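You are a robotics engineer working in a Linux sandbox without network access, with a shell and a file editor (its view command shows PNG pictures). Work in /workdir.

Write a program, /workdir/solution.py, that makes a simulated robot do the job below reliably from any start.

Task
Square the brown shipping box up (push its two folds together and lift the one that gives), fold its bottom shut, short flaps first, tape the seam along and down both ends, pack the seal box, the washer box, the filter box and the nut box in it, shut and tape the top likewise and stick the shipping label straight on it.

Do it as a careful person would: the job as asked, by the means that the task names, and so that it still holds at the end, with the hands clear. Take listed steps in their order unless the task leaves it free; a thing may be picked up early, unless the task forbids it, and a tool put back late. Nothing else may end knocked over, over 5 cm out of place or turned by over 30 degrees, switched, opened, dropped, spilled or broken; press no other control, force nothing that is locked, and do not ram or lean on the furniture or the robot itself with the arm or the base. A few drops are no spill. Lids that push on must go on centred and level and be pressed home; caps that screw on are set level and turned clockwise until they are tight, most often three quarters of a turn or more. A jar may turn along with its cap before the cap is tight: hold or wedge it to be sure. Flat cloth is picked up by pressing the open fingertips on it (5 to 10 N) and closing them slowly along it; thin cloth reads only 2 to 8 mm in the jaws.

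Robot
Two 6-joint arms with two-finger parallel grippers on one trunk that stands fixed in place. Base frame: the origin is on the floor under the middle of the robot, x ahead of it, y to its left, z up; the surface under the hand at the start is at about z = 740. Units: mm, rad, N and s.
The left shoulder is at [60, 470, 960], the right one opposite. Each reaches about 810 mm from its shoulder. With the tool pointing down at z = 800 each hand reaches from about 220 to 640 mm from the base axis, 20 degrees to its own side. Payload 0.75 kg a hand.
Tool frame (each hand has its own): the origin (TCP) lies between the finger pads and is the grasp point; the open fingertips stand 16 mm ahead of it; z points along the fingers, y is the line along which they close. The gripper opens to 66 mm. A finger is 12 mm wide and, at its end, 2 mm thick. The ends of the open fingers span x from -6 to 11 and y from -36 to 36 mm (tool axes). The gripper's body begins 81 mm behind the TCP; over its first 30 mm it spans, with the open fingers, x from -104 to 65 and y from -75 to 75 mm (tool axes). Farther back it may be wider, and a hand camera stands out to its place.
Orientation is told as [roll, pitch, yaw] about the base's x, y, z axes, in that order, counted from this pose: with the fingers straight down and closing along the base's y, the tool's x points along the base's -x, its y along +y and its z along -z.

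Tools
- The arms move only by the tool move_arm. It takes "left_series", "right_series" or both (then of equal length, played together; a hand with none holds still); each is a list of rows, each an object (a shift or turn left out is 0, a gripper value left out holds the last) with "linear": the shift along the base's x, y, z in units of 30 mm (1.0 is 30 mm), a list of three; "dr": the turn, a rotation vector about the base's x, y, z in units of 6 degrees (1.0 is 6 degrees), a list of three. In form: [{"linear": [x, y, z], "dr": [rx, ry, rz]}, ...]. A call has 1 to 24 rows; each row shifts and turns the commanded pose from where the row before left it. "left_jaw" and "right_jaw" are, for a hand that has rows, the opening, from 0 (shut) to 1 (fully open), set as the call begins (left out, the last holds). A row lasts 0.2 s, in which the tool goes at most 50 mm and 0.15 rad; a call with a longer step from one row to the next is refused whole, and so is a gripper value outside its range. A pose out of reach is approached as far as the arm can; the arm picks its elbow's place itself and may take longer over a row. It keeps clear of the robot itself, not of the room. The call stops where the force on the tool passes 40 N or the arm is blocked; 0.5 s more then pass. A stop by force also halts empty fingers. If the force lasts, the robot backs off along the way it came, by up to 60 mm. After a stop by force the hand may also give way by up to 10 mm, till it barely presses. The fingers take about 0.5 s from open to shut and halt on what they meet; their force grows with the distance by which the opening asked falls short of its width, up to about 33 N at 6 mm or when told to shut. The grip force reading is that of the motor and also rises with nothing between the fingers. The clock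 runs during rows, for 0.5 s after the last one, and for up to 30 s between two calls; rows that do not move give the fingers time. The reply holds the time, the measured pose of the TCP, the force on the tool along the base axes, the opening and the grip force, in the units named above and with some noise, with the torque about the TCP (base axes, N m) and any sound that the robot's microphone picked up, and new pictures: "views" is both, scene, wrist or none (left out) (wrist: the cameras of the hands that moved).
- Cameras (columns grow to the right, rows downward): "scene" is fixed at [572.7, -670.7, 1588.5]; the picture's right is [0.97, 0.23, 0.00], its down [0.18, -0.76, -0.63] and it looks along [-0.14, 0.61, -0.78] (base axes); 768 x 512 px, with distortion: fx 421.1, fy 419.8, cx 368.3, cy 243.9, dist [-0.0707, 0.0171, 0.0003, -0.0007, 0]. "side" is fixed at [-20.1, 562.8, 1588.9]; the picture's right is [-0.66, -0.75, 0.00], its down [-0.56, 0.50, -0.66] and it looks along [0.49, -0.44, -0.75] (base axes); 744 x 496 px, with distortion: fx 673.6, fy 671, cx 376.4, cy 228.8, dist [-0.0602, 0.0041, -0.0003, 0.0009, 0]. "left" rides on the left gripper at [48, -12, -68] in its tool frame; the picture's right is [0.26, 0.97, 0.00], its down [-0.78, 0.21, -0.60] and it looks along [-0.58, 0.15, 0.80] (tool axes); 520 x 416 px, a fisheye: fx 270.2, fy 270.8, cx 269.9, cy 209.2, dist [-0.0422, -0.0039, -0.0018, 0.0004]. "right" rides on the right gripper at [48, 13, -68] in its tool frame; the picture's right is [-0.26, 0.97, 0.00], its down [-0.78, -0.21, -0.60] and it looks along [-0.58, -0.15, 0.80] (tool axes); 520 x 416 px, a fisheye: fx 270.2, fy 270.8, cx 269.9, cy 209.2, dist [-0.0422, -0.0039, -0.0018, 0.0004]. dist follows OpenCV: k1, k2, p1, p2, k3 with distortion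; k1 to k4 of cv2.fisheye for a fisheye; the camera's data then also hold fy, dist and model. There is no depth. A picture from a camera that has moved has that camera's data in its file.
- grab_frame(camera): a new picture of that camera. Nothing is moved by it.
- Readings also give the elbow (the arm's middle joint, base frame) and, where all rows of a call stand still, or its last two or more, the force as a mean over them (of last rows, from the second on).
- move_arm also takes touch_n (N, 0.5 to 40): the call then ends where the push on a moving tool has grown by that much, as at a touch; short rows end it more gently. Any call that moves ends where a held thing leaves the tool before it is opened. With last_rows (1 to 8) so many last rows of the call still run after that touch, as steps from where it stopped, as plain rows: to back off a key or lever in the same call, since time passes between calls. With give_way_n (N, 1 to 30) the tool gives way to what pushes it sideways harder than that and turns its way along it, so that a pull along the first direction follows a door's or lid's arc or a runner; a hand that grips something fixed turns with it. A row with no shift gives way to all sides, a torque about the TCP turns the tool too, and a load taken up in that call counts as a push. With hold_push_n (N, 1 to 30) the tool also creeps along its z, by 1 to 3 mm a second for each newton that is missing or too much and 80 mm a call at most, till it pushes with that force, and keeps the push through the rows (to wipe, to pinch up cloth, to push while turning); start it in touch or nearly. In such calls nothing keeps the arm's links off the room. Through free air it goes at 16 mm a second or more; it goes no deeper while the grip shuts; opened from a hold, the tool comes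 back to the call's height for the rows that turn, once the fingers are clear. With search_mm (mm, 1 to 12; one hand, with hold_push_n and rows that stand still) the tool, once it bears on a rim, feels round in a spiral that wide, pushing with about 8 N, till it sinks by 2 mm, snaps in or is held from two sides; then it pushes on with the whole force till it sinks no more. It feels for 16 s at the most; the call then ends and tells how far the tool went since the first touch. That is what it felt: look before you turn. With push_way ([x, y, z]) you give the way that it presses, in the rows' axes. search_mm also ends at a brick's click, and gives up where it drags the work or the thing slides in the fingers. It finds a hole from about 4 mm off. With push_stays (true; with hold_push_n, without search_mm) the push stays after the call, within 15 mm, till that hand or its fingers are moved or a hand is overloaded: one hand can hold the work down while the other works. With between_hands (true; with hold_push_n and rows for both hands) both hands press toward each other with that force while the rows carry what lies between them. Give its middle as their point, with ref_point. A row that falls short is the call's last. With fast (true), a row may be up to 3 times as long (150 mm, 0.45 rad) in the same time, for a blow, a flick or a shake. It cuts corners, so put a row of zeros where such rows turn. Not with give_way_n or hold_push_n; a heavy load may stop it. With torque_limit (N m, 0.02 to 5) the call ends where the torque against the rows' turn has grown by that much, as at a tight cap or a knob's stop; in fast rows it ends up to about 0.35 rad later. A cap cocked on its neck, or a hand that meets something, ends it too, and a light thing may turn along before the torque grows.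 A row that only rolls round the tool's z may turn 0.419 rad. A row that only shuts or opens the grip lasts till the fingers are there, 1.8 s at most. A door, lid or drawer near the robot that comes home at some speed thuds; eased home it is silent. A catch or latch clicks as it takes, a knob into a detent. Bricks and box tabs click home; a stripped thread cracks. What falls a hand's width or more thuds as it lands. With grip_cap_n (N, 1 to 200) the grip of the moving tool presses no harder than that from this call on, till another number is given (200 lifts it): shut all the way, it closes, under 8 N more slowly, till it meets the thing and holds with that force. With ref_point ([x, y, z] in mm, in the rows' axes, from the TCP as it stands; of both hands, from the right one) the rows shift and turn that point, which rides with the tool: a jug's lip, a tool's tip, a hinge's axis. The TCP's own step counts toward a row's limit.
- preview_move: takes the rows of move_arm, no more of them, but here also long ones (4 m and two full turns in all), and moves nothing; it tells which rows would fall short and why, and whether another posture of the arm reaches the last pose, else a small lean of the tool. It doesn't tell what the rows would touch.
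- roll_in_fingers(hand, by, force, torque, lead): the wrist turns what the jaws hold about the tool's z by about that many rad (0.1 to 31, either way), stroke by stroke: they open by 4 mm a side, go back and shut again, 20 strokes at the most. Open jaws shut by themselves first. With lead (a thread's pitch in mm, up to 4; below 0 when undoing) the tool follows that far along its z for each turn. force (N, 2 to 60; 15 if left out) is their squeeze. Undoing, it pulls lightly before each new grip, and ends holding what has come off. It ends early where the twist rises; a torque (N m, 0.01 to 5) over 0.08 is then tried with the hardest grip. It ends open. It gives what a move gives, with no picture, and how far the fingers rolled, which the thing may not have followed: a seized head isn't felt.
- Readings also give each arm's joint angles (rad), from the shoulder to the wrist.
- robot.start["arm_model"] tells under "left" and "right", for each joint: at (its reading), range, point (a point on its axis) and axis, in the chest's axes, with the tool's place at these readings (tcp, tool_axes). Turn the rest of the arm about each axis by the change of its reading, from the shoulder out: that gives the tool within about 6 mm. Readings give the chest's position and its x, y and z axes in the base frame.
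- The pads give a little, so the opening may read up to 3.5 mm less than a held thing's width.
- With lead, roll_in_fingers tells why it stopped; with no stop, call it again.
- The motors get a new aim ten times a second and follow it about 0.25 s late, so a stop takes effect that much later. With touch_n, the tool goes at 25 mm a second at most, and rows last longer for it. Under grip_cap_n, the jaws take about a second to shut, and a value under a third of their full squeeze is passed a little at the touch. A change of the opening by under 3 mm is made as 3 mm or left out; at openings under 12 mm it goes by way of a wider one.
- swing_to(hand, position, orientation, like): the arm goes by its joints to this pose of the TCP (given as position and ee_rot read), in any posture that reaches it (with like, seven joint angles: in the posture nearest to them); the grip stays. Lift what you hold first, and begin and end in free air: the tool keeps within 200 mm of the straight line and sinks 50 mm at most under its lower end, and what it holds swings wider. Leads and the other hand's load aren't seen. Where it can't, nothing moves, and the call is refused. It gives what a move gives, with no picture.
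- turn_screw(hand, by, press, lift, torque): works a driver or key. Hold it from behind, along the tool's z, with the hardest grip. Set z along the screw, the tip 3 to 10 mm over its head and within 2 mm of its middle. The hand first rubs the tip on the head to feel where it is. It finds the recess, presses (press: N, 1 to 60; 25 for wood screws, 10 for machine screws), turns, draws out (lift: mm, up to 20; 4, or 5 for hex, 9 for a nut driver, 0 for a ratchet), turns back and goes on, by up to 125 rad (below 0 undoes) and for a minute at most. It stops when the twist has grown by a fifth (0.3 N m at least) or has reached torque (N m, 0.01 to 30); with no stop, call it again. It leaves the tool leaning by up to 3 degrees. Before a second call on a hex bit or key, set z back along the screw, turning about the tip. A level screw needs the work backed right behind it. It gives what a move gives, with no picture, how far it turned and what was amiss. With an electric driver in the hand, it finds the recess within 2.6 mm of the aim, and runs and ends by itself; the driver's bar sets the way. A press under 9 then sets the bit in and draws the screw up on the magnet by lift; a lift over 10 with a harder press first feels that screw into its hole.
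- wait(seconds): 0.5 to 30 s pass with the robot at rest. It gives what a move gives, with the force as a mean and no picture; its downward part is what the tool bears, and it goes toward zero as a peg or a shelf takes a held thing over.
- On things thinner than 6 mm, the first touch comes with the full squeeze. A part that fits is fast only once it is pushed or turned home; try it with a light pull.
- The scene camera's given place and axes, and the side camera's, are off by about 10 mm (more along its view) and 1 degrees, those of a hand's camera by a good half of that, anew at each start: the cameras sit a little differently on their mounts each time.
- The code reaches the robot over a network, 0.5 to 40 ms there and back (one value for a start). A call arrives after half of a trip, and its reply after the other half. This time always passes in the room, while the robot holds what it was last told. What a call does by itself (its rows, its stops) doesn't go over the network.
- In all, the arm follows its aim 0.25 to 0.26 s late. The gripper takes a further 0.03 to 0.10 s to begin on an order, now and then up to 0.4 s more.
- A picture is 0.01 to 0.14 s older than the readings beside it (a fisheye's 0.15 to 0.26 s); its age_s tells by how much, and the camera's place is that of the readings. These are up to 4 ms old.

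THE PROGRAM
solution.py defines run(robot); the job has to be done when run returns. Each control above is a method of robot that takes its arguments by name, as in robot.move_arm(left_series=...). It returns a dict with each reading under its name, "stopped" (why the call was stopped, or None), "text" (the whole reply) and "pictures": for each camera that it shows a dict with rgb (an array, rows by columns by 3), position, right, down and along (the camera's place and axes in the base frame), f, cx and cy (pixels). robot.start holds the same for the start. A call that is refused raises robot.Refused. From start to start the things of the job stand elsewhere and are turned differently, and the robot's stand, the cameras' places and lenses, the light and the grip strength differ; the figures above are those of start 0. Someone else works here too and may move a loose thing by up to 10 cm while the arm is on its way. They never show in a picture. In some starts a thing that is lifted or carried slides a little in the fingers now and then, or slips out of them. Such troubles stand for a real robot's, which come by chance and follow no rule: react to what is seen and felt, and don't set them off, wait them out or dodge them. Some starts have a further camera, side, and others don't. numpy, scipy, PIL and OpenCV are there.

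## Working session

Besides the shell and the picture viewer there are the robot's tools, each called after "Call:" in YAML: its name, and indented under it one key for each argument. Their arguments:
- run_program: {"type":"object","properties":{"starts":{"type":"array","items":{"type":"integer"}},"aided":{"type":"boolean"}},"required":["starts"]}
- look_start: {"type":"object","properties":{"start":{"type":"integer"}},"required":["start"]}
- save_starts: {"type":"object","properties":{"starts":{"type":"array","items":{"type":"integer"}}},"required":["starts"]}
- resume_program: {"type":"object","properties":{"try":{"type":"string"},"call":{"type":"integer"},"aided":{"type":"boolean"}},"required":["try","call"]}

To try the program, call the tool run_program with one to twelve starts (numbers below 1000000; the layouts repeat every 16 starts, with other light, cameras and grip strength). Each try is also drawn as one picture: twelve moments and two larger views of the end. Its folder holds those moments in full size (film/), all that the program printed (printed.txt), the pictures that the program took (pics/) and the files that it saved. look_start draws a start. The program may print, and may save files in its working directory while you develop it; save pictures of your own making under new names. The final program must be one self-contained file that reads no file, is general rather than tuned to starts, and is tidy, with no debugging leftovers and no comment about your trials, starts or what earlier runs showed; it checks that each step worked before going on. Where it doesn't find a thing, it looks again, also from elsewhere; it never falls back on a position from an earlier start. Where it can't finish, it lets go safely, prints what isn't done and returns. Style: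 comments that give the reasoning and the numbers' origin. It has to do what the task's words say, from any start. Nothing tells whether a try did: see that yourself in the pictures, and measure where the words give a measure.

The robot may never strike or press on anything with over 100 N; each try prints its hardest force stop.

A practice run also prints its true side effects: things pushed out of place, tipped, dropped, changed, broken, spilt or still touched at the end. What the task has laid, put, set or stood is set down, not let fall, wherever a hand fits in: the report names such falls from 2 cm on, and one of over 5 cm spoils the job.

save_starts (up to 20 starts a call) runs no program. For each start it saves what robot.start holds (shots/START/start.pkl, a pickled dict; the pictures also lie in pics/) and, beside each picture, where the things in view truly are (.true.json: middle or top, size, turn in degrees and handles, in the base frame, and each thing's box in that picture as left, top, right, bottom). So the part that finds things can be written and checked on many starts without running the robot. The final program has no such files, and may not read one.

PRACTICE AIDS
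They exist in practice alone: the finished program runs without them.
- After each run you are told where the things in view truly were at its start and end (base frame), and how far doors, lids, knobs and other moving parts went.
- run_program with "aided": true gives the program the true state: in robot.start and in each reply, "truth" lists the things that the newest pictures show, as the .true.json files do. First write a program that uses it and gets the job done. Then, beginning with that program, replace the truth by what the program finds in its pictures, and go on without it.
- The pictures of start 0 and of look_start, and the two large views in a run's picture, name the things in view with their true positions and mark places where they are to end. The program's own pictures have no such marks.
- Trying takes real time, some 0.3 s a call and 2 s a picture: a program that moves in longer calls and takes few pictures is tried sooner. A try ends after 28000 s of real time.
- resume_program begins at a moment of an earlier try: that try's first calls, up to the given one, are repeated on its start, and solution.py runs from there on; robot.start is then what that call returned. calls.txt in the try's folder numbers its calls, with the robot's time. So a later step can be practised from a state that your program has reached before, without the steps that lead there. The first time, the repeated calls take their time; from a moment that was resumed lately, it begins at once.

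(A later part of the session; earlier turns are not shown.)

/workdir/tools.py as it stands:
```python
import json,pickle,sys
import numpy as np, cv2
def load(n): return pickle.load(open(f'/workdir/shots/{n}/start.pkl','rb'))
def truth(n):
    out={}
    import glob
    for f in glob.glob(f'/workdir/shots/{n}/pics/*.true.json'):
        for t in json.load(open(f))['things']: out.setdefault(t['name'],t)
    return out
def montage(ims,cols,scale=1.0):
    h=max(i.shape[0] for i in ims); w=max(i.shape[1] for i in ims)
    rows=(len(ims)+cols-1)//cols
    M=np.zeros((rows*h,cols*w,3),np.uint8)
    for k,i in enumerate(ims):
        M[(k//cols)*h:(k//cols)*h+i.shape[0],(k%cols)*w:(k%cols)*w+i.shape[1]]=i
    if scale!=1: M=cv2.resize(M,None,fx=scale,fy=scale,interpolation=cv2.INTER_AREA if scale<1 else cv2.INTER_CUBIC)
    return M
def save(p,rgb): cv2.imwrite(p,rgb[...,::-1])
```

View /workdir/tmp/m0.png

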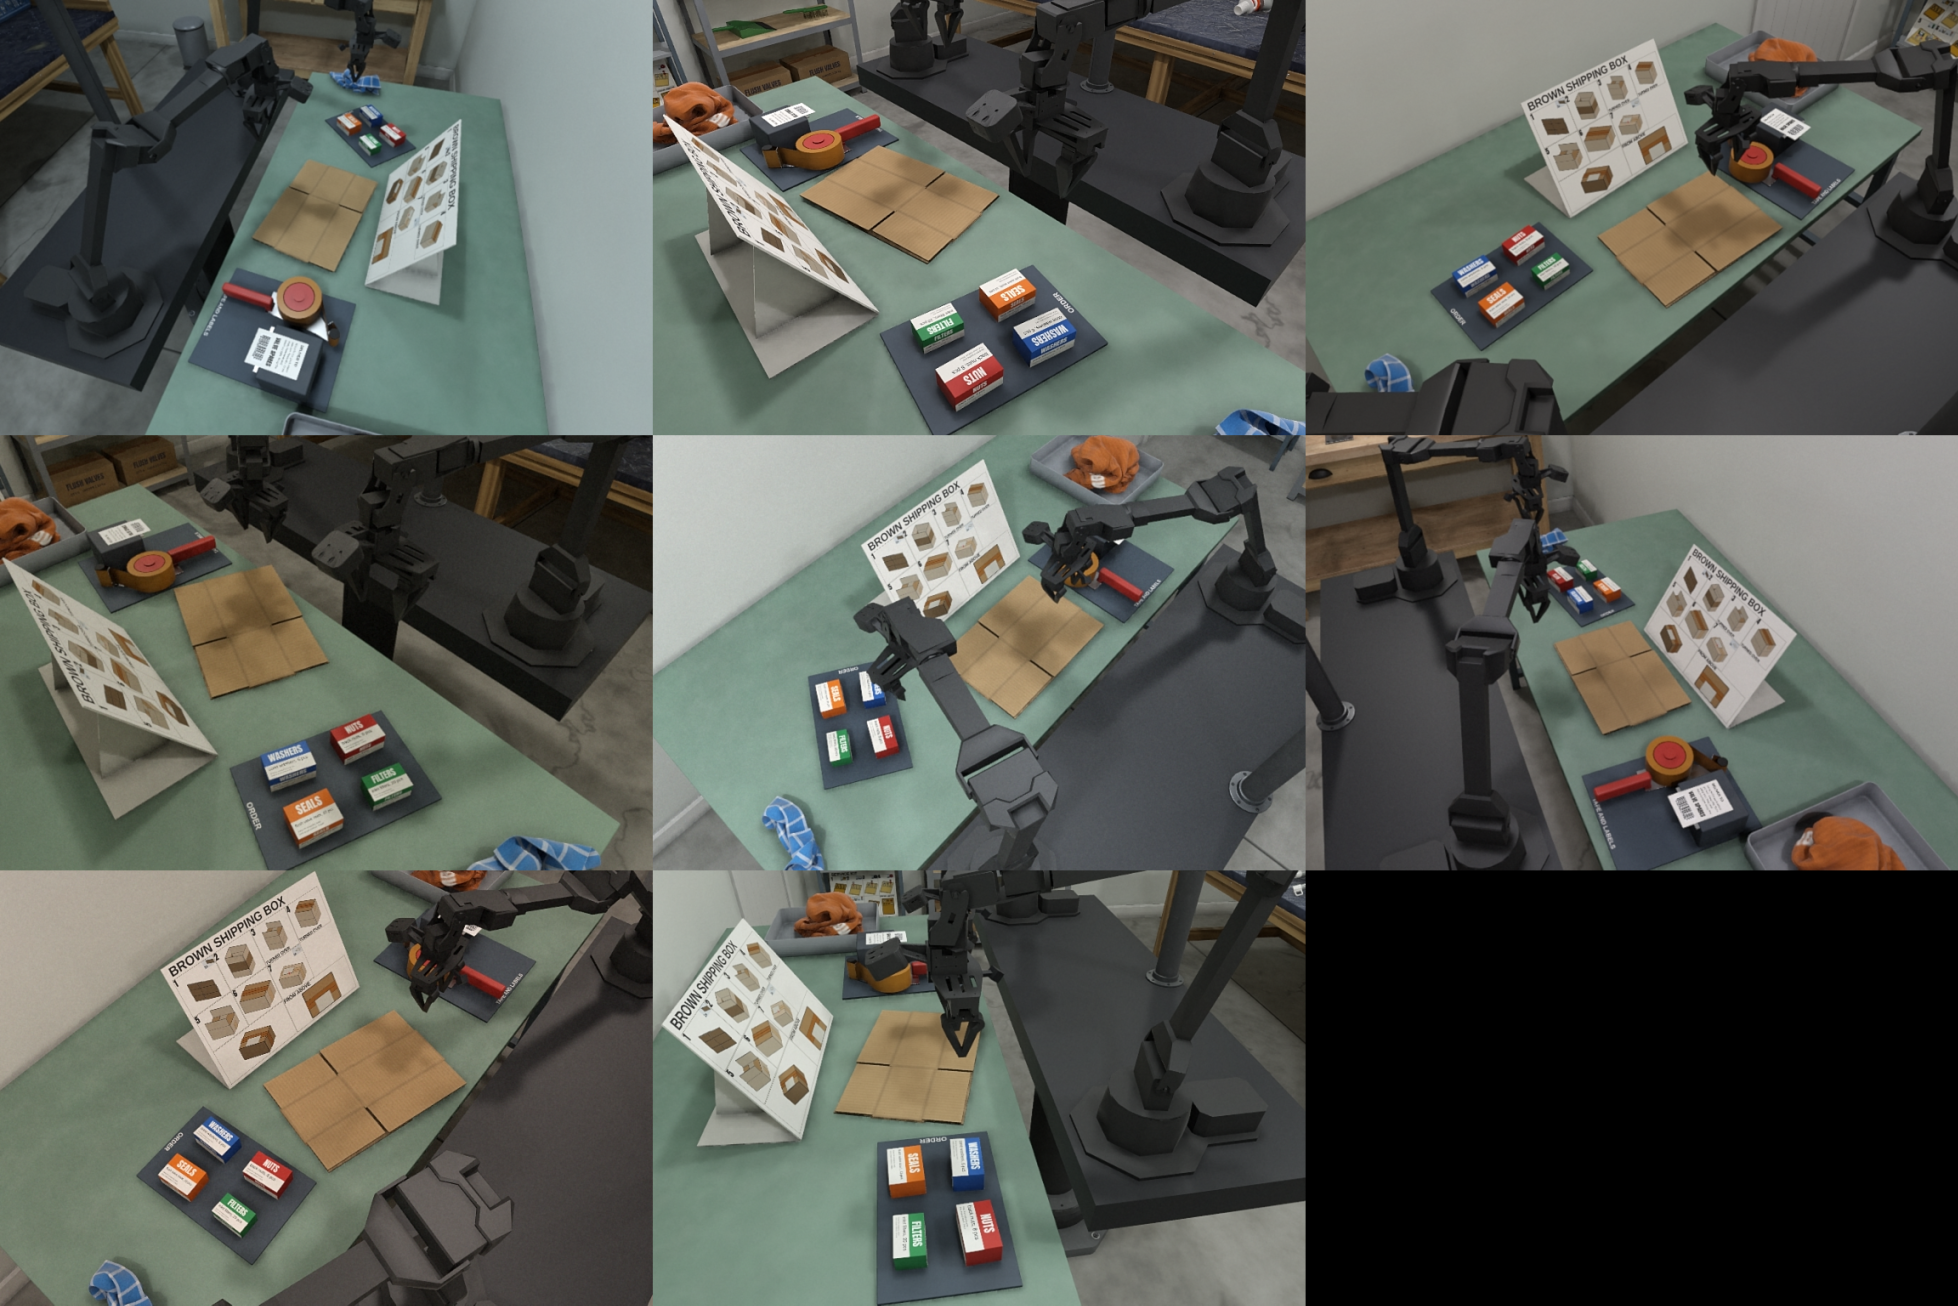

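View /workdir/tmp/m1.png

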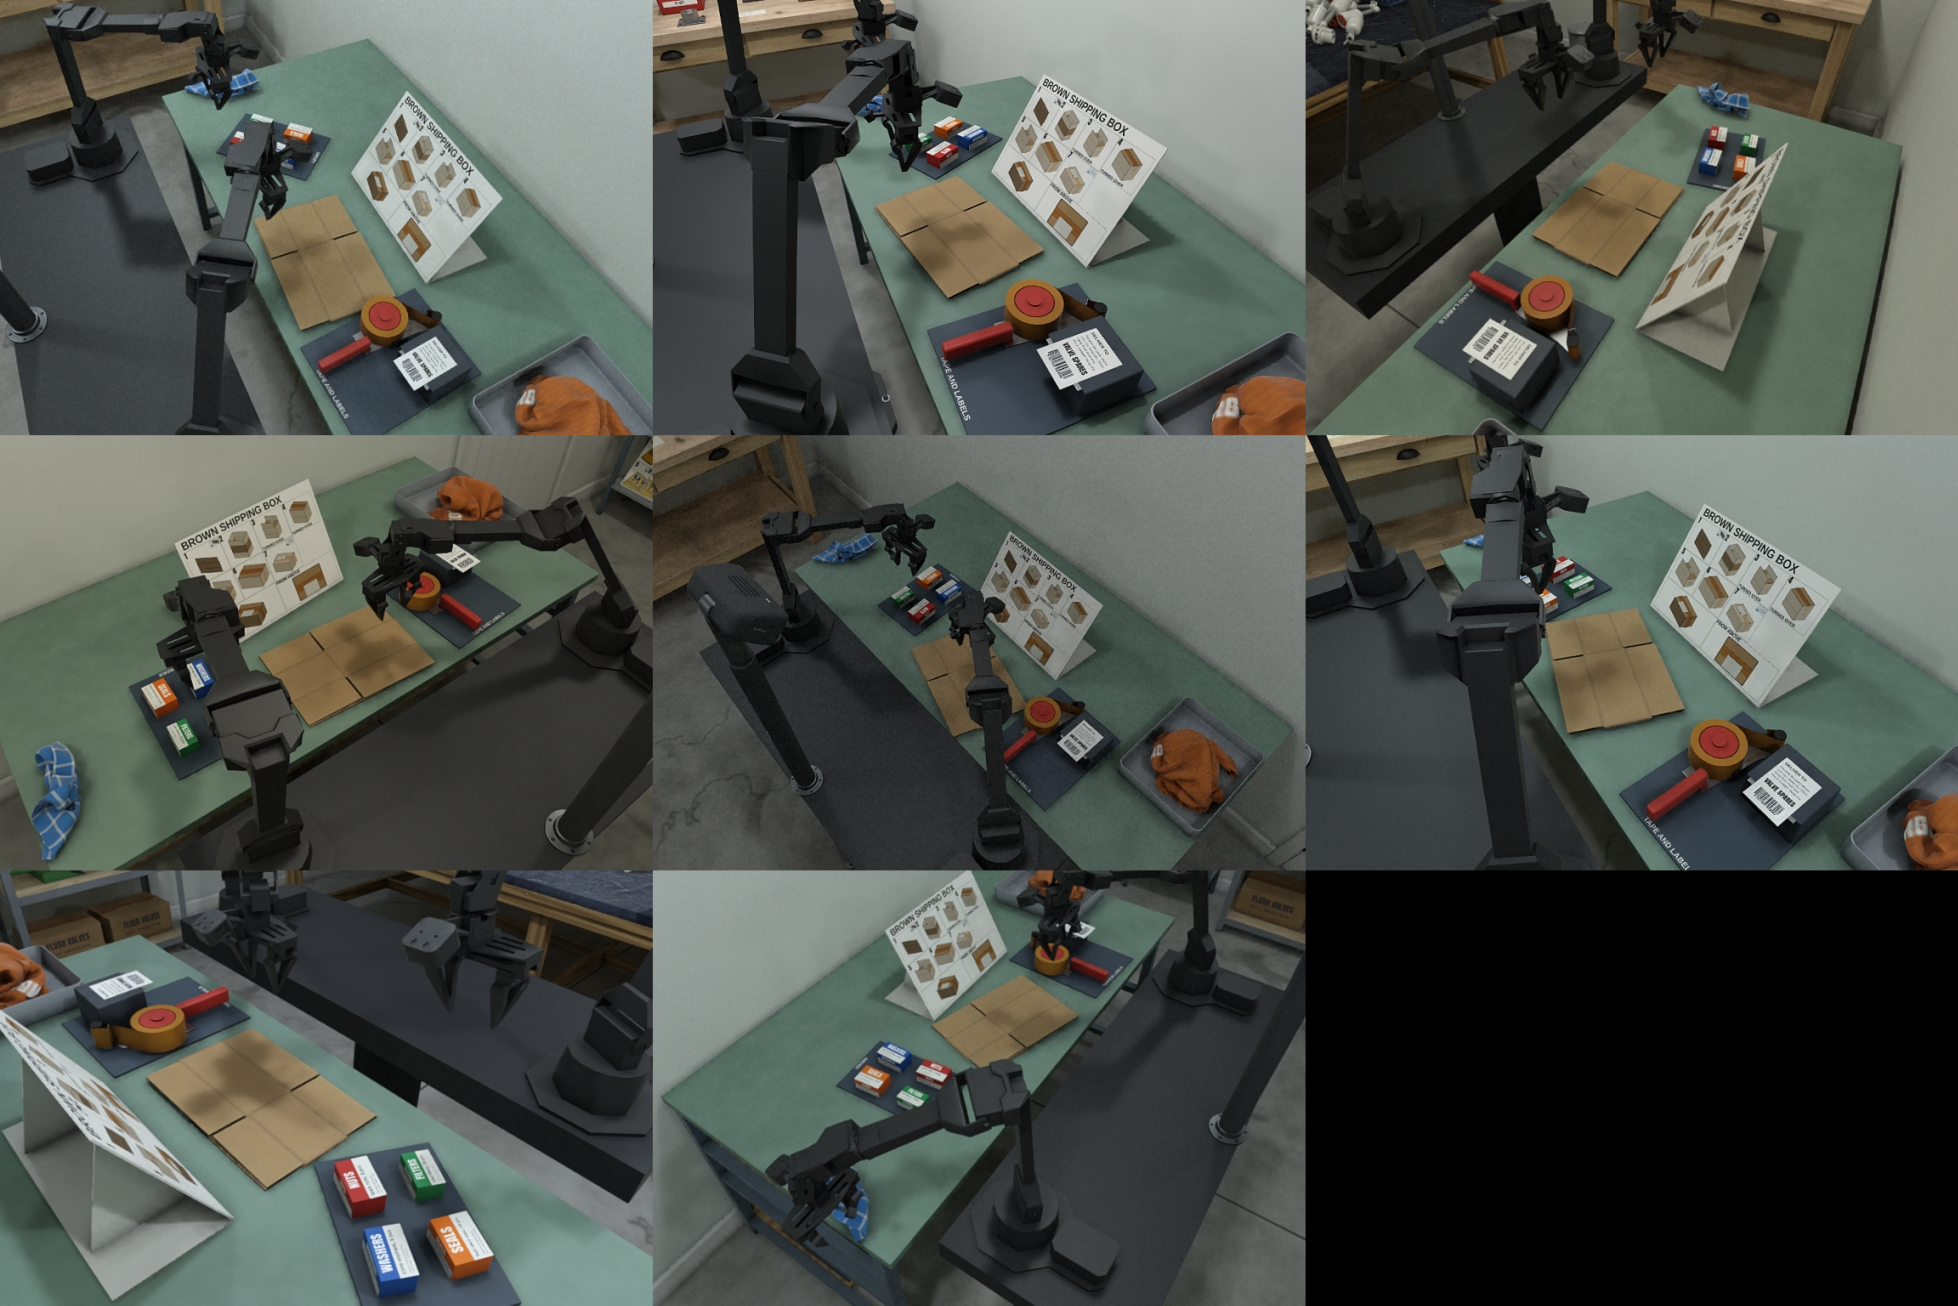

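```bash
cd /workdir; python3 -c "
from tools import *
for g in range(2):
    save(f'tmp/m{g}.png',montage([load(n)['pictures']['side']['rgb'] for n in range(g*8,g*8+8)],3,0.85))
for n in [4,7]:
  for k,v in truth(n).items(): print(v)
"
```

```text
{'name': 'brown shipping box', 'centre': [410.0, 50.0, 742.0], 'size': [220.0, 101.0, 4.0], 'yaw': -90.0, 'tilt': 0, 'foot_top_z': [740.0, 743.0], 'box': [320, 232, 411, 273]}
{'name': 'seal box', 'centre': [631.0, 421.0, 764.0], 'size': [75.0, 56.0, 36.0], 'yaw': 150.0, 'tilt': 0, 'foot_top_z': [746.0, 782.0], 'box': [452, 384, 511, 442]}
{'name': 'brown shipping box inside', 'top': [365.0, 50.0, 818.0], 'size': [208.0, 138.0], 'yaw': -90.0}
{'name': 'washer box', 'centre': [579.0, 336.0, 766.0], 'size': [80.0, 50.0, 40.0], 'yaw': 145.0, 'tilt': 0, 'foot_top_z': [746.0, 786.0], 'box': [420, 337, 477, 388]}
{'name': 'filter box', 'centre': [521.0, 489.0, 763.0], 'size': [70.0, 45.0, 34.0], 'yaw': 147.0, 'tilt': 0, 'foot_top_z': [746.0, 780.0], 'box': [516, 350, 569, 397]}
{'name': 'nut box', 'centre': [468.0, 405.0, 765.0], 'size': [80.0, 52.0, 38.0], 'yaw': 151.0, 'tilt': 0, 'foot_top_z': [746.0, 784.0], 'box': [479, 300, 535, 354]}
{'name': 'shipping label', 'centre': [450.0, -450.0, 821.0], 'size': [76.0, 114.0, 0.0], 'yaw': -90.0, 'tilt': 0, 'foot_top_z': [820.0, 822.0], 'box': [105, 109, 166, 158]}
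{'name': 'brown shipping box back bottom flap', 'centre': [321.0, -100.0, 751.0], 'handles': [[291.0, -136.0, 751.0]], 'moves': 'turns', 'axis': [0.0, -1.0, 0.0], 'pivot': [359.0, -100.0, 751.0], 'now': 0.0, 'shut_open': [90.0, 0.0], 'box': [260, 142, 362, 202]}
{'name': 'brown shipping box back wall', 'centre': [410.0, -100.0, 751.0], 'moves': 'turns', 'axis': [-1.0, 0.0, 0.0], 'pivot': [410.0, -210.0, 749.0], 'now': 178.0, 'shut_open': [90.0, 0.0], 'box': [231, 164, 346, 241]}
{'name': 'brown shipping box front bottom flap', 'centre': [321.0, 50.0, 742.0], 'handles': [[291.0, 86.0, 742.0]], 'moves': 'turns', 'axis': [0.0, 1.0, 0.0], 'pivot': [359.0, 50.0, 742.0], 'now': 0.0, 'shut_open': [90.0, 0.0], 'box': [345, 179, 425, 232]}
{'name': 'brown shipping box left bottom flap', 'centre': [325.0, 85.0, 748.0], 'handles': [[295.0, 61.0, 749.0]], 'moves': 'turns', 'axis': [0.0, -1.0, 0.03], 'pivot': [363.0, 85.0, 748.0], 'now': 0.0, 'shut_open': [90.0, 0.0], 'box': [346, 179, 424, 233]}
{'name': 'brown shipping box back top flap', 'centre': [499.0, -100.0, 751.0], 'handles': [[529.0, -100.0, 751.0]], 'moves': 'turns', 'axis': [0.0, 1.0, 0.0], 'pivot': [461.0, -100.0, 751.0], 'now': 0.0, 'shut_open': [90.0, 0.0], 'box': [211, 199, 320, 270]}
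{'name': 'brown shipping box left wall', 'centre': [410.0, 85.0, 748.0], 'moves': 'turns', 'axis': [-1.0, 0.0, 0.0], 'pivot': [410.0, 10.0, 749.0], 'now': 2.0, 'shut_open': [90.0, 0.0], 'box': [323, 204, 410, 272]}
{'name': 'brown shipping box front top flap', 'centre': [499.0, 50.0, 742.0], 'handles': [[529.0, 50.0, 742.0]], 'moves': 'turns', 'axis': [0.0, -1.0, 0.0], 'pivot': [461.0, 50.0, 742.0], 'now': 0.0, 'shut_open': [90.0, 0.0], 'box': [273, 241, 386, 304]}
{'name': 'brown shipping box left top flap', 'centre': [495.0, 85.0, 748.0], 'handles': [[525.0, 85.0, 748.0]], 'moves': 'turns', 'axis': [0.0, 1.0, -0.03], 'pivot': [457.0, 85.0, 748.0], 'now': 0.0, 'shut_open': [90.0, 0.0], 'box': [303, 239, 387, 302]}
{'name': 'red tape gun', 'centre': [410.0, -315.0, 775.0], 'size': [307.0, 125.0, 58.0], 'yaw': 0.0, 'tilt': 0, 'foot_top_z': [746.0, 804.0], 'handles': [[317.0, -332.0, 775.0]], 'box': [132, 103, 242, 206]}
{'name': 'brown shipping box', 'centre': [420.0, 195.0, 742.0], 'size': [220.0, 101.0, 4.0], 'yaw': -105.0, 'tilt': 0, 'foot_top_z': [740.0, 743.0]}
{'name': 'seal box', 'centre': [434.0, 447.0, 764.0], 'size': [75.0, 56.0, 36.0], 'yaw': 92.0, 'tilt': 0, 'foot_top_z': [746.0, 782.0], 'box': [323, 266, 350, 294]}
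{'name': 'brown shipping box inside', 'top': [377.0, 206.0, 818.0], 'size': [208.0, 138.0], 'yaw': -105.0}
{'name': 'washer box', 'centre': [334.0, 447.0, 766.0], 'size': [80.0, 50.0, 40.0], 'yaw': 87.0, 'tilt': 0, 'foot_top_z': [746.0, 786.0], 'box': [353, 273, 379, 304]}
{'name': 'filter box', 'centre': [434.0, 577.0, 763.0], 'size': [70.0, 45.0, 34.0], 'yaw': 89.0, 'tilt': 0, 'foot_top_z': [746.0, 780.0], 'box': [306, 295, 330, 322]}
{'name': 'nut box', 'centre': [334.0, 577.0, 765.0], 'size': [80.0, 52.0, 38.0], 'yaw': 93.0, 'tilt': 0, 'foot_top_z': [746.0, 784.0], 'box': [335, 301, 362, 333]}
{'name': 'shipping label', 'centre': [459.0, -371.0, 821.0], 'size': [76.0, 114.0, 0.0], 'yaw': -88.0, 'tilt': 0, 'foot_top_z': [820.0, 822.0]}
{'name': 'brown shipping box back bottom flap', 'centre': [296.0, 73.0, 751.0], 'handles': [[258.0, 46.0, 751.0]], 'moves': 'turns', 'axis': [-0.26, -0.97, 0.0], 'pivot': [332.0, 63.0, 751.0], 'now': 0.0, 'shut_open': [90.0, 0.0], 'box': [391, 206, 444, 245]}
{'name': 'brown shipping box back wall', 'centre': [381.0, 50.0, 751.0], 'moves': 'turns', 'axis': [-0.97, 0.26, 0.0], 'pivot': [353.0, -56.0, 749.0], 'now': 178.0, 'shut_open': [90.0, 0.0], 'box': [367, 195, 427, 237]}
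{'name': 'brown shipping box back top flap', 'centre': [467.0, 27.0, 751.0], 'handles': [[496.0, 19.0, 751.0]], 'moves': 'turns', 'axis': [0.26, 0.97, 0.0], 'pivot': [430.0, 37.0, 751.0], 'now': 0.0, 'shut_open': [90.0, 0.0], 'box': [350, 188, 402, 223]}
{'name': 'order board', 'centre': [384.0, 507.0, 743.0], 'size': [200.0, 300.0, 6.0], 'yaw': 0.0, 'tilt': 0, 'foot_top_z': [740.0, 746.0], 'box': [291, 263, 392, 346]}
{'name': 'brown shipping box front bottom flap', 'centre': [334.0, 218.0, 742.0], 'handles': [[315.0, 260.0, 742.0]], 'moves': 'turns', 'axis': [0.26, 0.97, 0.0], 'pivot': [371.0, 208.0, 742.0], 'now': 0.0, 'shut_open': [90.0, 0.0], 'box': [364, 236, 420, 271]}
{'name': 'brown shipping box left bottom flap', 'centre': [347.0, 251.0, 748.0], 'handles': [[312.0, 235.0, 749.0]], 'moves': 'turns', 'axis': [-0.26, -0.97, 0.03], 'pivot': [384.0, 241.0, 748.0], 'now': 0.0, 'shut_open': [90.0, 0.0], 'box': [363, 236, 408, 270]}
{'name': 'brown shipping box left wall', 'centre': [429.0, 229.0, 748.0], 'moves': 'turns', 'axis': [-0.97, 0.26, 0.0], 'pivot': [410.0, 156.0, 749.0], 'now': 2.0, 'shut_open': [90.0, 0.0], 'box': [340, 225, 389, 261]}
{'name': 'brown shipping box front top flap', 'centre': [506.0, 172.0, 742.0], 'handles': [[535.0, 164.0, 742.0]], 'moves': 'turns', 'axis': [-0.26, -0.97, 0.0], 'pivot': [469.0, 182.0, 742.0], 'now': 0.0, 'shut_open': [90.0, 0.0]}
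{'name': 'red tape gun', 'centre': [415.0, -237.0, 775.0], 'size': [307.0, 125.0, 58.0], 'yaw': 2.0, 'tilt': 0, 'foot_top_z': [746.0, 804.0], 'handles': [[322.0, -257.0, 775.0]], 'box': [382, 144, 449, 178]}
```

View /workdir/tmp/m0.png

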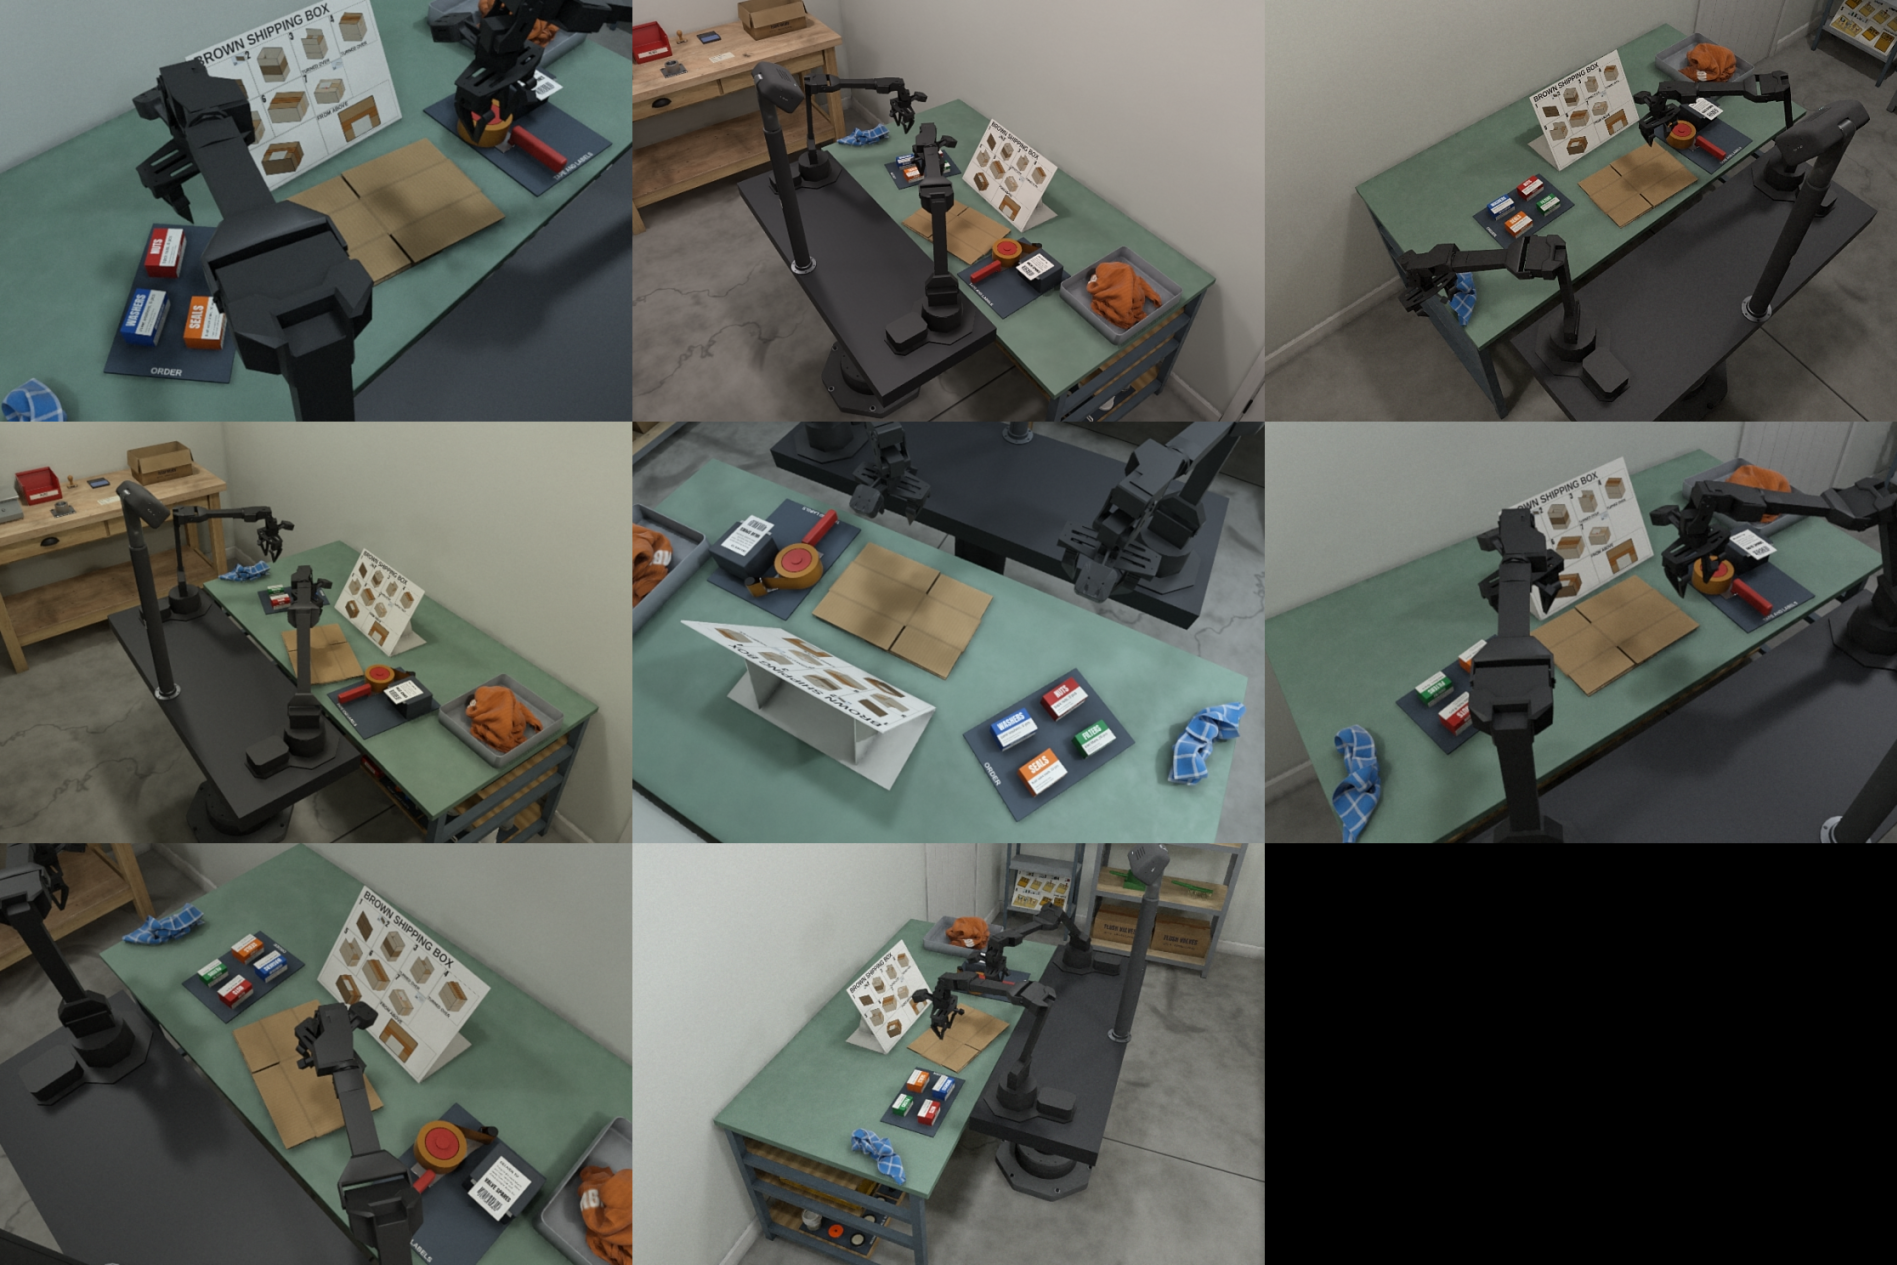

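```bash
cd /workdir; cat > solution.py <<'EOF'
import numpy as np, pickle
from scipy.spatial.transform import Rotation as Rot
R0=np.diag([-1.,1,-1])
def rot_of(e): return Rot.from_euler('xyz',e).as_matrix()@R0
def euler_of(R): return Rot.from_matrix(R@R0.T).as_euler('xyz')
def frame(z,y):
    z=np.array(z,float);z/=np.linalg.norm(z);y=np.array(y,float);y-=z*(y@z);y/=np.linalg.norm(y)
    return np.column_stack([np.cross(y,z),y,z])
def run(robot):
    s=robot.start
    print([k for k in s])
    last=[s]
    cmd={h:(np.array(s[h+'_position']),rot_of(s[h+'_ee_rot'])) for h in('left','right')}
    def go(h,p,R,views='none',jaw=None,show=False):
        p0,Ra=cmd[h]; p=np.array(p,float)
        rv=Rot.from_matrix(R@Ra.T).as_rotvec()
        n=int(max(np.linalg.norm(p-p0)/40,np.linalg.norm(rv)/0.12))+1
        left=n
        while left:
            k=min(left,24); left-=k
            kw={h+'_series':[{'linear':list((p-p0)/n/30),'dr':list(np.degrees(rv)/n/6)}]*k}
            if jaw is not None: kw[h+'_jaw']=jaw
            r=robot.move_arm(views=views if not left else 'none',**kw)
        cmd[h]=(p,R)
        Rm=rot_of(r[h+'_ee_rot'])
        print(h,'t',r['t'],'err',np.round(np.array(r[h+'_position'])-p,1),np.round(np.degrees(Rot.from_matrix(Rm@R.T).as_rotvec()),1),r['stopped'],r[h+'_force'],r[h+'_joint angles'])
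        if show: print(r['text']); print({k:v for k,v in r.items() if k not in('text','pictures')})
        return r
    go('left',[300,500,1050],R0)
    r=go('right',[480,-130,960],frame([0.5,0.1,-1],[0,1,0]),'wrist',show=True)
    go('right',[560,-170,960],frame([0.6,0.1,-1],[0,1,0]),'wrist')
    go('right',[560,-50,960],frame([0.6,0.1,-1],[0,1,0]),'wrist')
    go('right',[600,-170,1040],frame([0.6,0.1,-1],[0,1,0]),'wrist')
    go('right',[600,-50,1040],frame([0.6,0.1,-1],[0,1,0]),'wrist')
    go('right',[440,-315,900],frame([-0.4,0,-1],[0,1,0]),'wrist')
    go('right',[520,-315,860],frame([-0.4,0,-1],[0,1,0]),'wrist')
    go('right',[400,-450,880],frame([0,0,-1],[0,1,0]),'wrist')
    go('right',[340,-450,800],frame([0.3,0,-1],[0,1,0]),'wrist')
    go('right',[340,-450,900],frame([0.3,0,-1],[0,1,0]))
    r=robot.wait(seconds=1); print(r['text'])
    r=robot.grab_frame(camera='scene'); print(r['text']); print(list(r))
    print(robot.preview_move(right_series=[{'linear':[20,0,0]}]))
    print([a for a in dir(robot) if not a.startswith('_')])
EOF
```

```text
(no output)
```

Call:
run_program:
  starts: [4]
  aided: true

```text
start 4: the program ran to its end; ended at 17 s after 14 calls; force stops 0; side effects: none; picture: runs/002_start4/film.png
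truly, at the start (base frame, mm): brown shipping box middle [410.0, 50.0, 742.0], turned -90.0 degrees; seal box middle [631.0, 421.0, 764.0], turned 150.0 degrees; brown shipping box inside top [365.0, 50.0, 818.0], turned -90.0 degrees; washer box middle [579.0, 336.0, 766.0], turned 145.0 degrees; filter box middle [521.0, 489.0, 763.0], turned 147.0 degrees; nut box middle [468.0, 405.0, 765.0], turned 151.0 degrees; shipping label middle [450.0, -450.0, 821.0], turned -90.0 degrees; brown shipping box back bottom flap middle [321.0, -100.0, 751.0], turned to 0.0 degrees (shut 90.0, open 0.0); brown shipping box back wall middle [410.0, -100.0, 751.0], turned to 178.0 degrees (shut 90.0, open 0.0); brown shipping box front bottom flap middle [321.0, 50.0, 742.0], turned to 0.0 degrees (shut 90.0, open 0.0); brown shipping box left bottom flap middle [325.0, 85.0, 748.0], turned to 0.0 degrees (shut 90.0, open 0.0); brown shipping box back top flap middle [499.0, -100.0, 751.0], turned to 0.0 degrees (shut 90.0, open 0.0); brown shipping box left wall middle [410.0, 85.0, 748.0], turned to 2.0 degrees (shut 90.0, open 0.0); brown shipping box front top flap middle [499.0, 50.0, 742.0], turned to 0.0 degrees (shut 90.0, open 0.0); brown shipping box left top flap middle [495.0, 85.0, 748.0], turned to 0.0 degrees (shut 90.0, open 0.0); red tape gun middle [410.0, -315.0, 775.0], turned 0.0 degrees
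truly, at the end (base frame, mm): brown shipping box middle [410.0, 50.0, 742.0], turned -90.0 degrees; seal box middle [631.0, 421.0, 764.0], turned 150.0 degrees; brown shipping box inside top [365.0, 50.0, 818.0], turned -90.0 degrees; washer box middle [579.0, 336.0, 766.0], turned 145.0 degrees; filter box middle [521.0, 489.0, 763.0], turned 147.0 degrees; nut box middle [468.0, 405.0, 765.0], turned 151.0 degrees; shipping label middle [450.0, -450.0, 821.0], turned -90.0 degrees; label feeder middle [476.0, -450.0, 783.0], turned -90.0 degrees; tape gun board middle [415.0, -385.0, 743.0], turned -90.0 degrees; red tape gun middle [410.0, -315.0, 775.0], turned 0.0 degrees; wiping cloth middle [424.0, 690.0, 766.0], its own corners [[525.0, 655.0, 742.0], [426.0, 685.0, 741.0], [296.0, 760.0, 741.0], [421.0, 651.0, 781.0]], 17% lying open; work t-shirt middle [640.0, -709.0, 786.0], its own corners (two of the hem, then the upper outer ends) [[642.0, -832.0, 748.0], [620.0, -694.0, 745.0], [766.0, -801.0, 746.0], [578.0, -782.0, 745.0]], the middle of its top edge [670.0, -580.0, 748.0], 13% lying open; laundry tub middle [660.0, -700.0, 770.0], turned 0.0 degrees; order board middle [554.0, 410.0, 743.0], turned 58.0 degrees; brown shipping box right bottom flap middle [325.0, -135.0, 744.0], turned to -0.0 degrees (shut 90.0, open 0.0); brown shipping box right wall middle [410.0, -135.0, 744.0], turned to 2.0 degrees (shut 90.0, open 0.0)
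truly, parts that move: brown shipping box back bottom flap turns from 90 (shut) to 0 (open) degrees: 0 at the start, 0 to 0 on the way, 0 at the end; brown shipping box back wall turns from 90 (shut) to 0 (open) degrees: 178 at the start, 178 to 178 on the way, 178 at the end; brown shipping box front bottom flap turns from 90 (shut) to 0 (open) degrees: 0 at the start, 0 to 0 on the way, 0 at the end; brown shipping box left bottom flap turns from 90 (shut) to 0 (open) degrees: 0 at the start, 0 to 0 on the way, 0 at the end; brown shipping box back top flap turns from 90 (shut) to 0 (open) degrees: 0 at the start, 0 to 0 on the way, 0 at the end; brown shipping box left wall turns from 90 (shut) to 0 (open) degrees: 2 at the start, 2 to 2 on the way, 2 at the end; brown shipping box front top flap turns from 90 (shut) to 0 (open) degrees: 0 at the start, 0 to 0 on the way, 0 at the end; brown shipping box left top flap turns from 90 (shut) to 0 (open) degrees: 0 at the start, 0 to 0 on the way, 0 at the end
: [365.0, 50.0, 818.0], 'size': [208.0, 138.0], 'yaw': -90.0}, {'name': 'washer box', 'centre': [579.0, 336.0, 766.0], 'size': [80.0, 50.0, 40.0], 'yaw': 145.0, 'tilt': 0, 'foot_top_z': [746.0, 786.0]}, {'name': 'filter box', 'centre': [521.0, 489.0, 763.0], 'size': [70.0, 45.0, 34.0], 'yaw': 147.0, 'tilt': 0, 'foot_top_z': [746.0, 780.0]}, {'name': 'nut box', 'centre': [468.0, 405.0, 765.0], 'size': [80.0, 52.0, 38.0], 'yaw': 151.0, 'tilt': 0, 'foot_top_z': [746.0, 784.0]}, {'name': 'shipping label', 'centre': [450.0, -450.0, 821.0], 'size': [76.0, 114.0, 0.0], 'yaw': -90.0, 'tilt': 0, 'foot_top_z': [820.0, 822.0]}, {'name': 'label feeder', 'centre': [476.0, -450.0, 783.0], 'size': [120.0, 118.0, 75.0], 'yaw': -90.0, 'tilt': 0, 'foot_top_z': [746.0, 821.0]}, {'name':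 'tape gun board', 'centre': [415.0, -385.0, 743.0], 'size': [260.0, 330.0, 6.0], 'yaw': -90.0, 'tilt': 0, 'foot_top_z': [740.0, 746.0]}, {'name': 'red tape gun', 'centre': [410.0, -315.0, 775.0], 'size': [307.0, 125.0, 58.0], 'yaw': 0.0, 'tilt': 0, 'foot_top_z': [746.0, 804.0], 'handles': [[317.0, -332.0, 775.0]]}, {'name': 'wiping cloth', 'centre': [424.0, 690.0, 766.0], 'corners': [[290.0, 754.0, 745.0], [528.0, 656.0, 775.0], [513.0, 699.0, 743.0], [304.0, 774.0, 741.0]], 'top_z': 816.0, 'own_corners': [[525.0, 655.0, 742.0], [426.0, 685.0, 741.0], [296.0, 760.0, 741.0], [421.0, 651.0, 781.0]], 'lies_open': 0.17}, {'name': 'work t-shirt', 'centre': [640.0, -709.0, 786.0], 'corners': [[549.0, -642.0, 801.0], [580.0, -818.0, 755.0], [780.0, -779.0, 748.0], [691.0, -582.0, 748.0]], 'top_z': 886.0, 'own_corners': [[642.0, -832.0, 748.0], [620.0, -694.0, 745.0], [766.0, -801.0, 746.0], [578.0, -782.0, 745.0]], 'lies_open': 0.13, 'neck': [670.0, -580.0, 748.0]}, {'name': 'laundry tub', 'centre': [660.0, -700.0, 770.0], 'size': [340.0, 280.0, 60.0], 'yaw': 0.0, 'tilt': 0, 'foot_top_z': [740.0, 800.0]}, {'name': 'order board', 'centre': [554.0, 410.0, 743.0], 'size': [200.0, 300.0, 6.0], 'yaw': 58.0, 'tilt': 0, 'foot_top_z': [740.0, 746.0]}, {'name': 'brown shipping box right wall', 'centre': [410.0, -135.0, 744.0], 'moves': 'turns', 'axis': [-1.0, 0.0, 0.0], 'pivot': [410.0, -60.0, 743.0], 'now': 2.0, 'shut_open': [90.0, 0.0]}, {'name': 'brown shipping box back bottom flap', 'centre': [321.0, -100.0, 751.0], 'handles': [[291.0, -136.0, 751.0]], 'moves': 'turns', 'axis': [0.0, -1.0, 0.0], 'pivot': [359.0, -100.0, 751.0], 'now': 0.0, 'shut_open': [90.0, 0.0]}], 'pictures': {}}
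['Refused', 'start']
```

```bash
cd /workdir; ls -R runs/002_start4 | head -60; cut -c1-400 runs/002_start4/printed.txt; cat runs/002_start4/calls.txt | cut -c1-250; cat runs/002_start4/pics/*right.json | head -30
```

```text
runs/002_start4:
calls.txt
film
film.png
pics
printed.txt
solution.py

runs/002_start4/film:
00_0s.png
01_0s.png
02_6s.png
03_6s.png
04_12s.png
05_12s.png
06_17s.png
07_17s.png
08_17s.png
09_17s.png
10_17s.png
11_17s.png

runs/002_start4/pics:
000_left.json
000_left.png
000_right.json
000_right.png
000_scene.json
000_scene.png
000_side.json
000_side.png
002_right.json
002_right.png
003_right.json
003_right.png
004_right.json
004_right.png
006_right.json
006_right.png
007_right.json
007_right.png
008_right.json
008_right.png
009_right.json
009_right.png
011_right.json
011_right.png
012_right.json
012_right.png
016_scene.json
016_scene.png
['stopped', 'text', 't', 'left_position', 'left_ee_rot', 'left_force', 'left_moment', 'left_gripper_width', 'left_grip_force', 'left_joint angles', 'left_elbow', 'right_position', 'right_ee_rot', 'right_force', 'right_moment', 'right_gripper_width', 'right_grip_force', 'right_joint angles', 'right_elbow', 'chest position', 'chest axes', 'truth', 'pictures', 'arm_model']
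left t 1.6 err [ 1.7 -3.3  2.3] [-0.1 -0.1  0.3] None [5.7, 1.0, 3.3] [-0.112, -0.384, 0.0, 1.983, 0.002, 1.541, -0.108]
right t 3.1 err [  0.4   2.3 -11.2] [-0.2  1.   0.3] None [8.1, 8.8, -0.2] [0.771, 0.422, 0.0, 1.421, -0.298, 0.93, 0.878]
t: 3.1
left_position: [300.9, 496.6, 1051.8]
left_ee_rot: [-0.003, -0.002, 0.003]
left_force: [5.8, -0.4, 2.4]
left_moment: [0.05, 0.11, 0.09]
left_gripper_width: 66.0
left_grip_force: 0.1
left_joint angles: [-0.112, -0.386, 0.0, 1.984, 0.003, 1.541, -0.11]
left_elbow: [3.1, 464.2, 1260.2]
right_position: [480.4, -127.7, 948.8]
right_ee_rot: [0.085, -0.447, 0.007]
right_force: [8.1, 8.8, -0.2]
right_moment: [0.07, 0.11, -0.06]
right_gripper_width: 66.0
right_grip_force: 0.1
right_joint angles: [0.771, 0.422, 0.0, 1.421, -0.298, 0.93, 0.878]
right_elbow: [187.0, -346.2, 1209.2]
right joints allow a turn about the tool's z of: [2.094, -3.84]
chest position: [0.0, 0.1, 959.9]
chest axes: [[1.0, 0.0, 0.0], [0.0, 1.0, 0.0], [0.0, 0.0, 1.0]]
{'stopped': None, 't': 3.1, 'left_position': [300.9, 496.6, 1051.8], 'left_ee_rot': [-0.003, -0.002, 0.003], 'left_force': [5.8, -0.4, 2.4], 'left_moment': [0.05, 0.11, 0.09], 'left_gripper_width': 66.0, 'left_grip_force': 0.1, 'left_joint angles': [-0.112, -0.386, 0.0, 1.984, 0.003, 1.541, -0.11], 'left_elbow': [3.1, 464.2, 1260.2], 'right_position': [480.4, -127.7, 948.8], 'right_ee_rot': [0.085
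right t 4.4 err [-0.9 -1.2 -0.5] [0.2 0.7 0.2] None [-7.4, -4.7, -0.6] [0.614, 0.494, 0.0, 1.293, -0.283, 0.881, 0.716]
right t 5.9 err [-3.   2.1 -4.1] [-0.2  0.4  1. ] None [-12.1, -13.8, -2.5] [0.796, 0.862, 0.0, 0.651, -0.326, 1.196, 0.806]
right t 7.2 err [  2.8   0.9 -20. ] [-0.6  1.5  0.2] None [5.5, 3.0, -1.9] [0.571, 0.656, 0.0, 0.806, -0.215, 1.204, 0.569]
right t 8.2 err [  0.7 -67.4  -3.8] [-0.1  0.5  0.9] None [-6.4, -6.1, -2.2] [0.649, 0.909, 0.0, 0.284, -0.234, 1.461, 0.576]
right t 10.8 err [  2.5 -68.8   4.7] [ 1.1 -0.9 -0.8] None [1.6, 0.8, 2.8] [0.178, 0.447, 0.0, 1.513, 0.086, 1.539, 0.169]
right t 12.0 err [ -5.  -69.5   1.4] [ 1.   0.5 -0.5] None [-11.3, -2.4, 0.4] [0.154, 0.764, 0.0, 1.107, 0.075, 1.653, 0.15]
right t 13.5 err [ -2.8 -70.9   1.3] [ 1.2  0.8 -0.3] None [8.1, 0.0, -0.7] [-0.161, 0.126, 0.0, 2.046, 0.023, 0.988, -0.169]
right t 14.7 err [ -3.2 -67.5   8.4] [1.4 0.  1. ] None [4.1, 0.2, -2.1] [-0.237, 0.042, 0.0, 2.56, 0.356, 0.279, -0.583]
right t 15.8 err [ -7.9 -67.    0.9] [1.5 0.7 0.7] None [-1.5, 0.5, -4.0] [-0.239, -0.269, 0.0, 2.45, 0.147, 0.7, -0.347]
t: 17.3
left_position: [299.9, 496.7, 1051.2]
left_ee_rot: [-0.003, 0.0, 0.003]
left_force: [2.9, 0.3, 0.8]
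left_mean force: [3.06, -0.58, 0.91]
left_moment: [-0.01, 0.03, 0.08]
left_gripper_width: 66.0
left_grip_force: 0.0
left_joint angles: [-0.115, -0.387, 0.0, 1.99, 0.003, 1.541, -0.112]
left_elbow: [2.0, 463.0, 1260.2]
right_position: [331.8, -517.1, 901.9]
right_ee_rot: [0.028, -0.278, 0.005]
right_force: [-0.5, -0.2, -5.5]
right_mean force: [-0.33, 0.28, -4.87]
right_moment: [-0.03, -0.06, 0.04]
right_gripper_width: 66.0
right_grip_force: 0.0
right_joint angles: [-0.239, -0.271, 0.0, 2.449, 0.145, 0.707, -0.347]
right_elbow: [37.9, -465.0, 1264.9]
chest position: [0.0, 0.1, 959.9]
chest axes: [[1.0, 0.0, 0.0], [0.0, 1.0, 0.0], [0.0, 0.0, 1.0]]
taken
['stopped', 'text', 'taken', 'truth', 'pictures']
{'stopped': None, 'text': 'right hand would fall short: row 1 (row 1: the arm is stretched; short by 234.0 mm and 0.0 rad; no clear posture reaches the last pose from here)', 'right hand would fall short': 'row 1 (row 1: the arm is stretched; short by 234.0 mm and 0.0 rad; no clear posture reaches the last pose from here)', 'truth': [{'name': 'brown shipping box', 'centre': [410.0, 50.0, 742.0], '
['Refused', 'start']
1 1.6 s move_arm
2 3.1 s move_arm
3 4.4 s move_arm
4 5.9 s move_arm
5 7.2 s move_arm
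6 8.2 s move_arm
7 10.8 s move_arm
8 12.0 s move_arm
9 13.5 s move_arm
10 14.7 s move_arm
11 15.8 s move_arm
12 17.3 s wait
13 17.3 s grab_frame
14 17.4 s preview_move
{"position": [299.2, -47.4, 1052.7], "right": [0.2482, 0.9684, -0.0245], "down": [0.787, -0.1868, 0.588], "along": [0.5648, -0.1652, -0.8085], "f": 270.2, "cx": 269.9, "cy": 209.2, "fy": 270.8, "dist": [-0.0422, -0.0039, -0.0018, 0.0004], "model": "fisheye", "age_s": 0.227}{"position": [407.7, -121.0, 991.1], "right": [0.1887, 0.9647, 0.1838], "down": [0.4527, -0.2515, 0.8554], "along": [0.8714, -0.0782, -0.4842], "f": 270.2, "cx": 269.9, "cy": 209.2, "fy": 270.8, "dist": [-0.0422, -0.0039, -0.0018, 0.0004], "model": "fisheye", "age_s": 0.216}{"position": [483.1, -164.8, 995.6], "right": [0.1762, 0.9635, 0.2016], "down": [0.3806, -0.2555, 0.8887], "along": [0.9078, -0.0798, -0.4117], "f": 270.2, "cx": 269.9, "cy": 209.2, "fy": 270.8, "dist": [-0.0422, -0.0039, -0.0018, 0.0004], "model": "fisheye", "age_s": 0.222}{"position": [481.0, -42.0, 991.7], "right": [0.1621, 0.9672, 0.1954], "down": [0.3789, -0.2439, 0.8927], "along": [0.9112, -0.0706, -0.406], "f": 270.2, "cx": 269.9, "cy": 209.2, "fy": 270.8, "dist": [-0.0422, -0.0039, -0.0018, 0.0004], "model": "fisheye", "age_s": 0.228}{"position": [527.3, -162.0, 1056.8], "right": [0.1787, 0.9661, 0.1864], "down": [0.3932, -0.2437, 0.8865], "along": [0.9019, -0.0852, -0.4234], "f": 270.2, "cx": 269.9, "cy": 209.2, "fy": 270.8, "dist": [-0.0422, -0.0039, -0.0018, 0.0004], "model": "fisheye", "age_s": 0.234}{"position": [524.5, -111.8, 1071.8], "right": [0.1623, 0.9665, 0.1985], "down": [0.3811, -0.2469, 0.8909], "along": [0.9102, -0.069, -0.4084], "f": 270.2, "cx": 269.9, "cy": 209.2, "fy": 270.8, "dist": [-0.0422, -0.0039, -0.0018, 0.0004], "model": "fisheye",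 "age_s": 0.23}{"position": [422.0, -372.3, 986.1], "right": [0.2526, 0.9648, -0.0736], "down": [0.9349, -0.2236, 0.2757], "along": [0.2496, -0.1385, -0.9584], "f": 270.2, "cx": 269.9, "cy": 209.2, "fy": 270.8, "dist": [-0.0422, -0.0039, -0.0018, 0.0004], "model": "fisheye", "age_s": 0.218}{"position": [496.6, -372.6, 943.0], "right": [0.2443, 0.9661, -0.0837], "down": [0.9428, -0.2165, 0.2534], "along": [0.2267, -0.1409, -0.9637], "f": 270.2, "cx": 269.9, "cy": 209.2, "fy": 270.8, "dist": [-0.0422, -0.0039, -0.0018, 0.0004], "model": "fisheye", "age_s": 0.225}{"position": [350.4, -509.3, 950.5], "right": [0.2616, 0.9651, 0.0161], "down": [0.7831, -0.2219, 0.5809], "along": [0.5641, -0.1394, -0.8139], "f": 270.2, "cx": 269.9, "cy": 209.2, "fy": 270.8, "dist": [-0.0422, -0.0039, -0.0018, 0.0004], "model": "fisheye", "age_s": 0.23}{"position": [271.6, -507.2, 860.9], "right": [0.2273, 0.969, 0.0965], "down": [0.5761, -0.2137, 0.7889], "along": [0.7851, -0.1238, -0.6068], "f": 270.2, "cx": 269.9, "cy": 209.2, "fy": 270.8, "dist": [-0.0422, -0.0039, -0.0018, 0.0004], "model": "fisheye", "age_s": 0.236}
```

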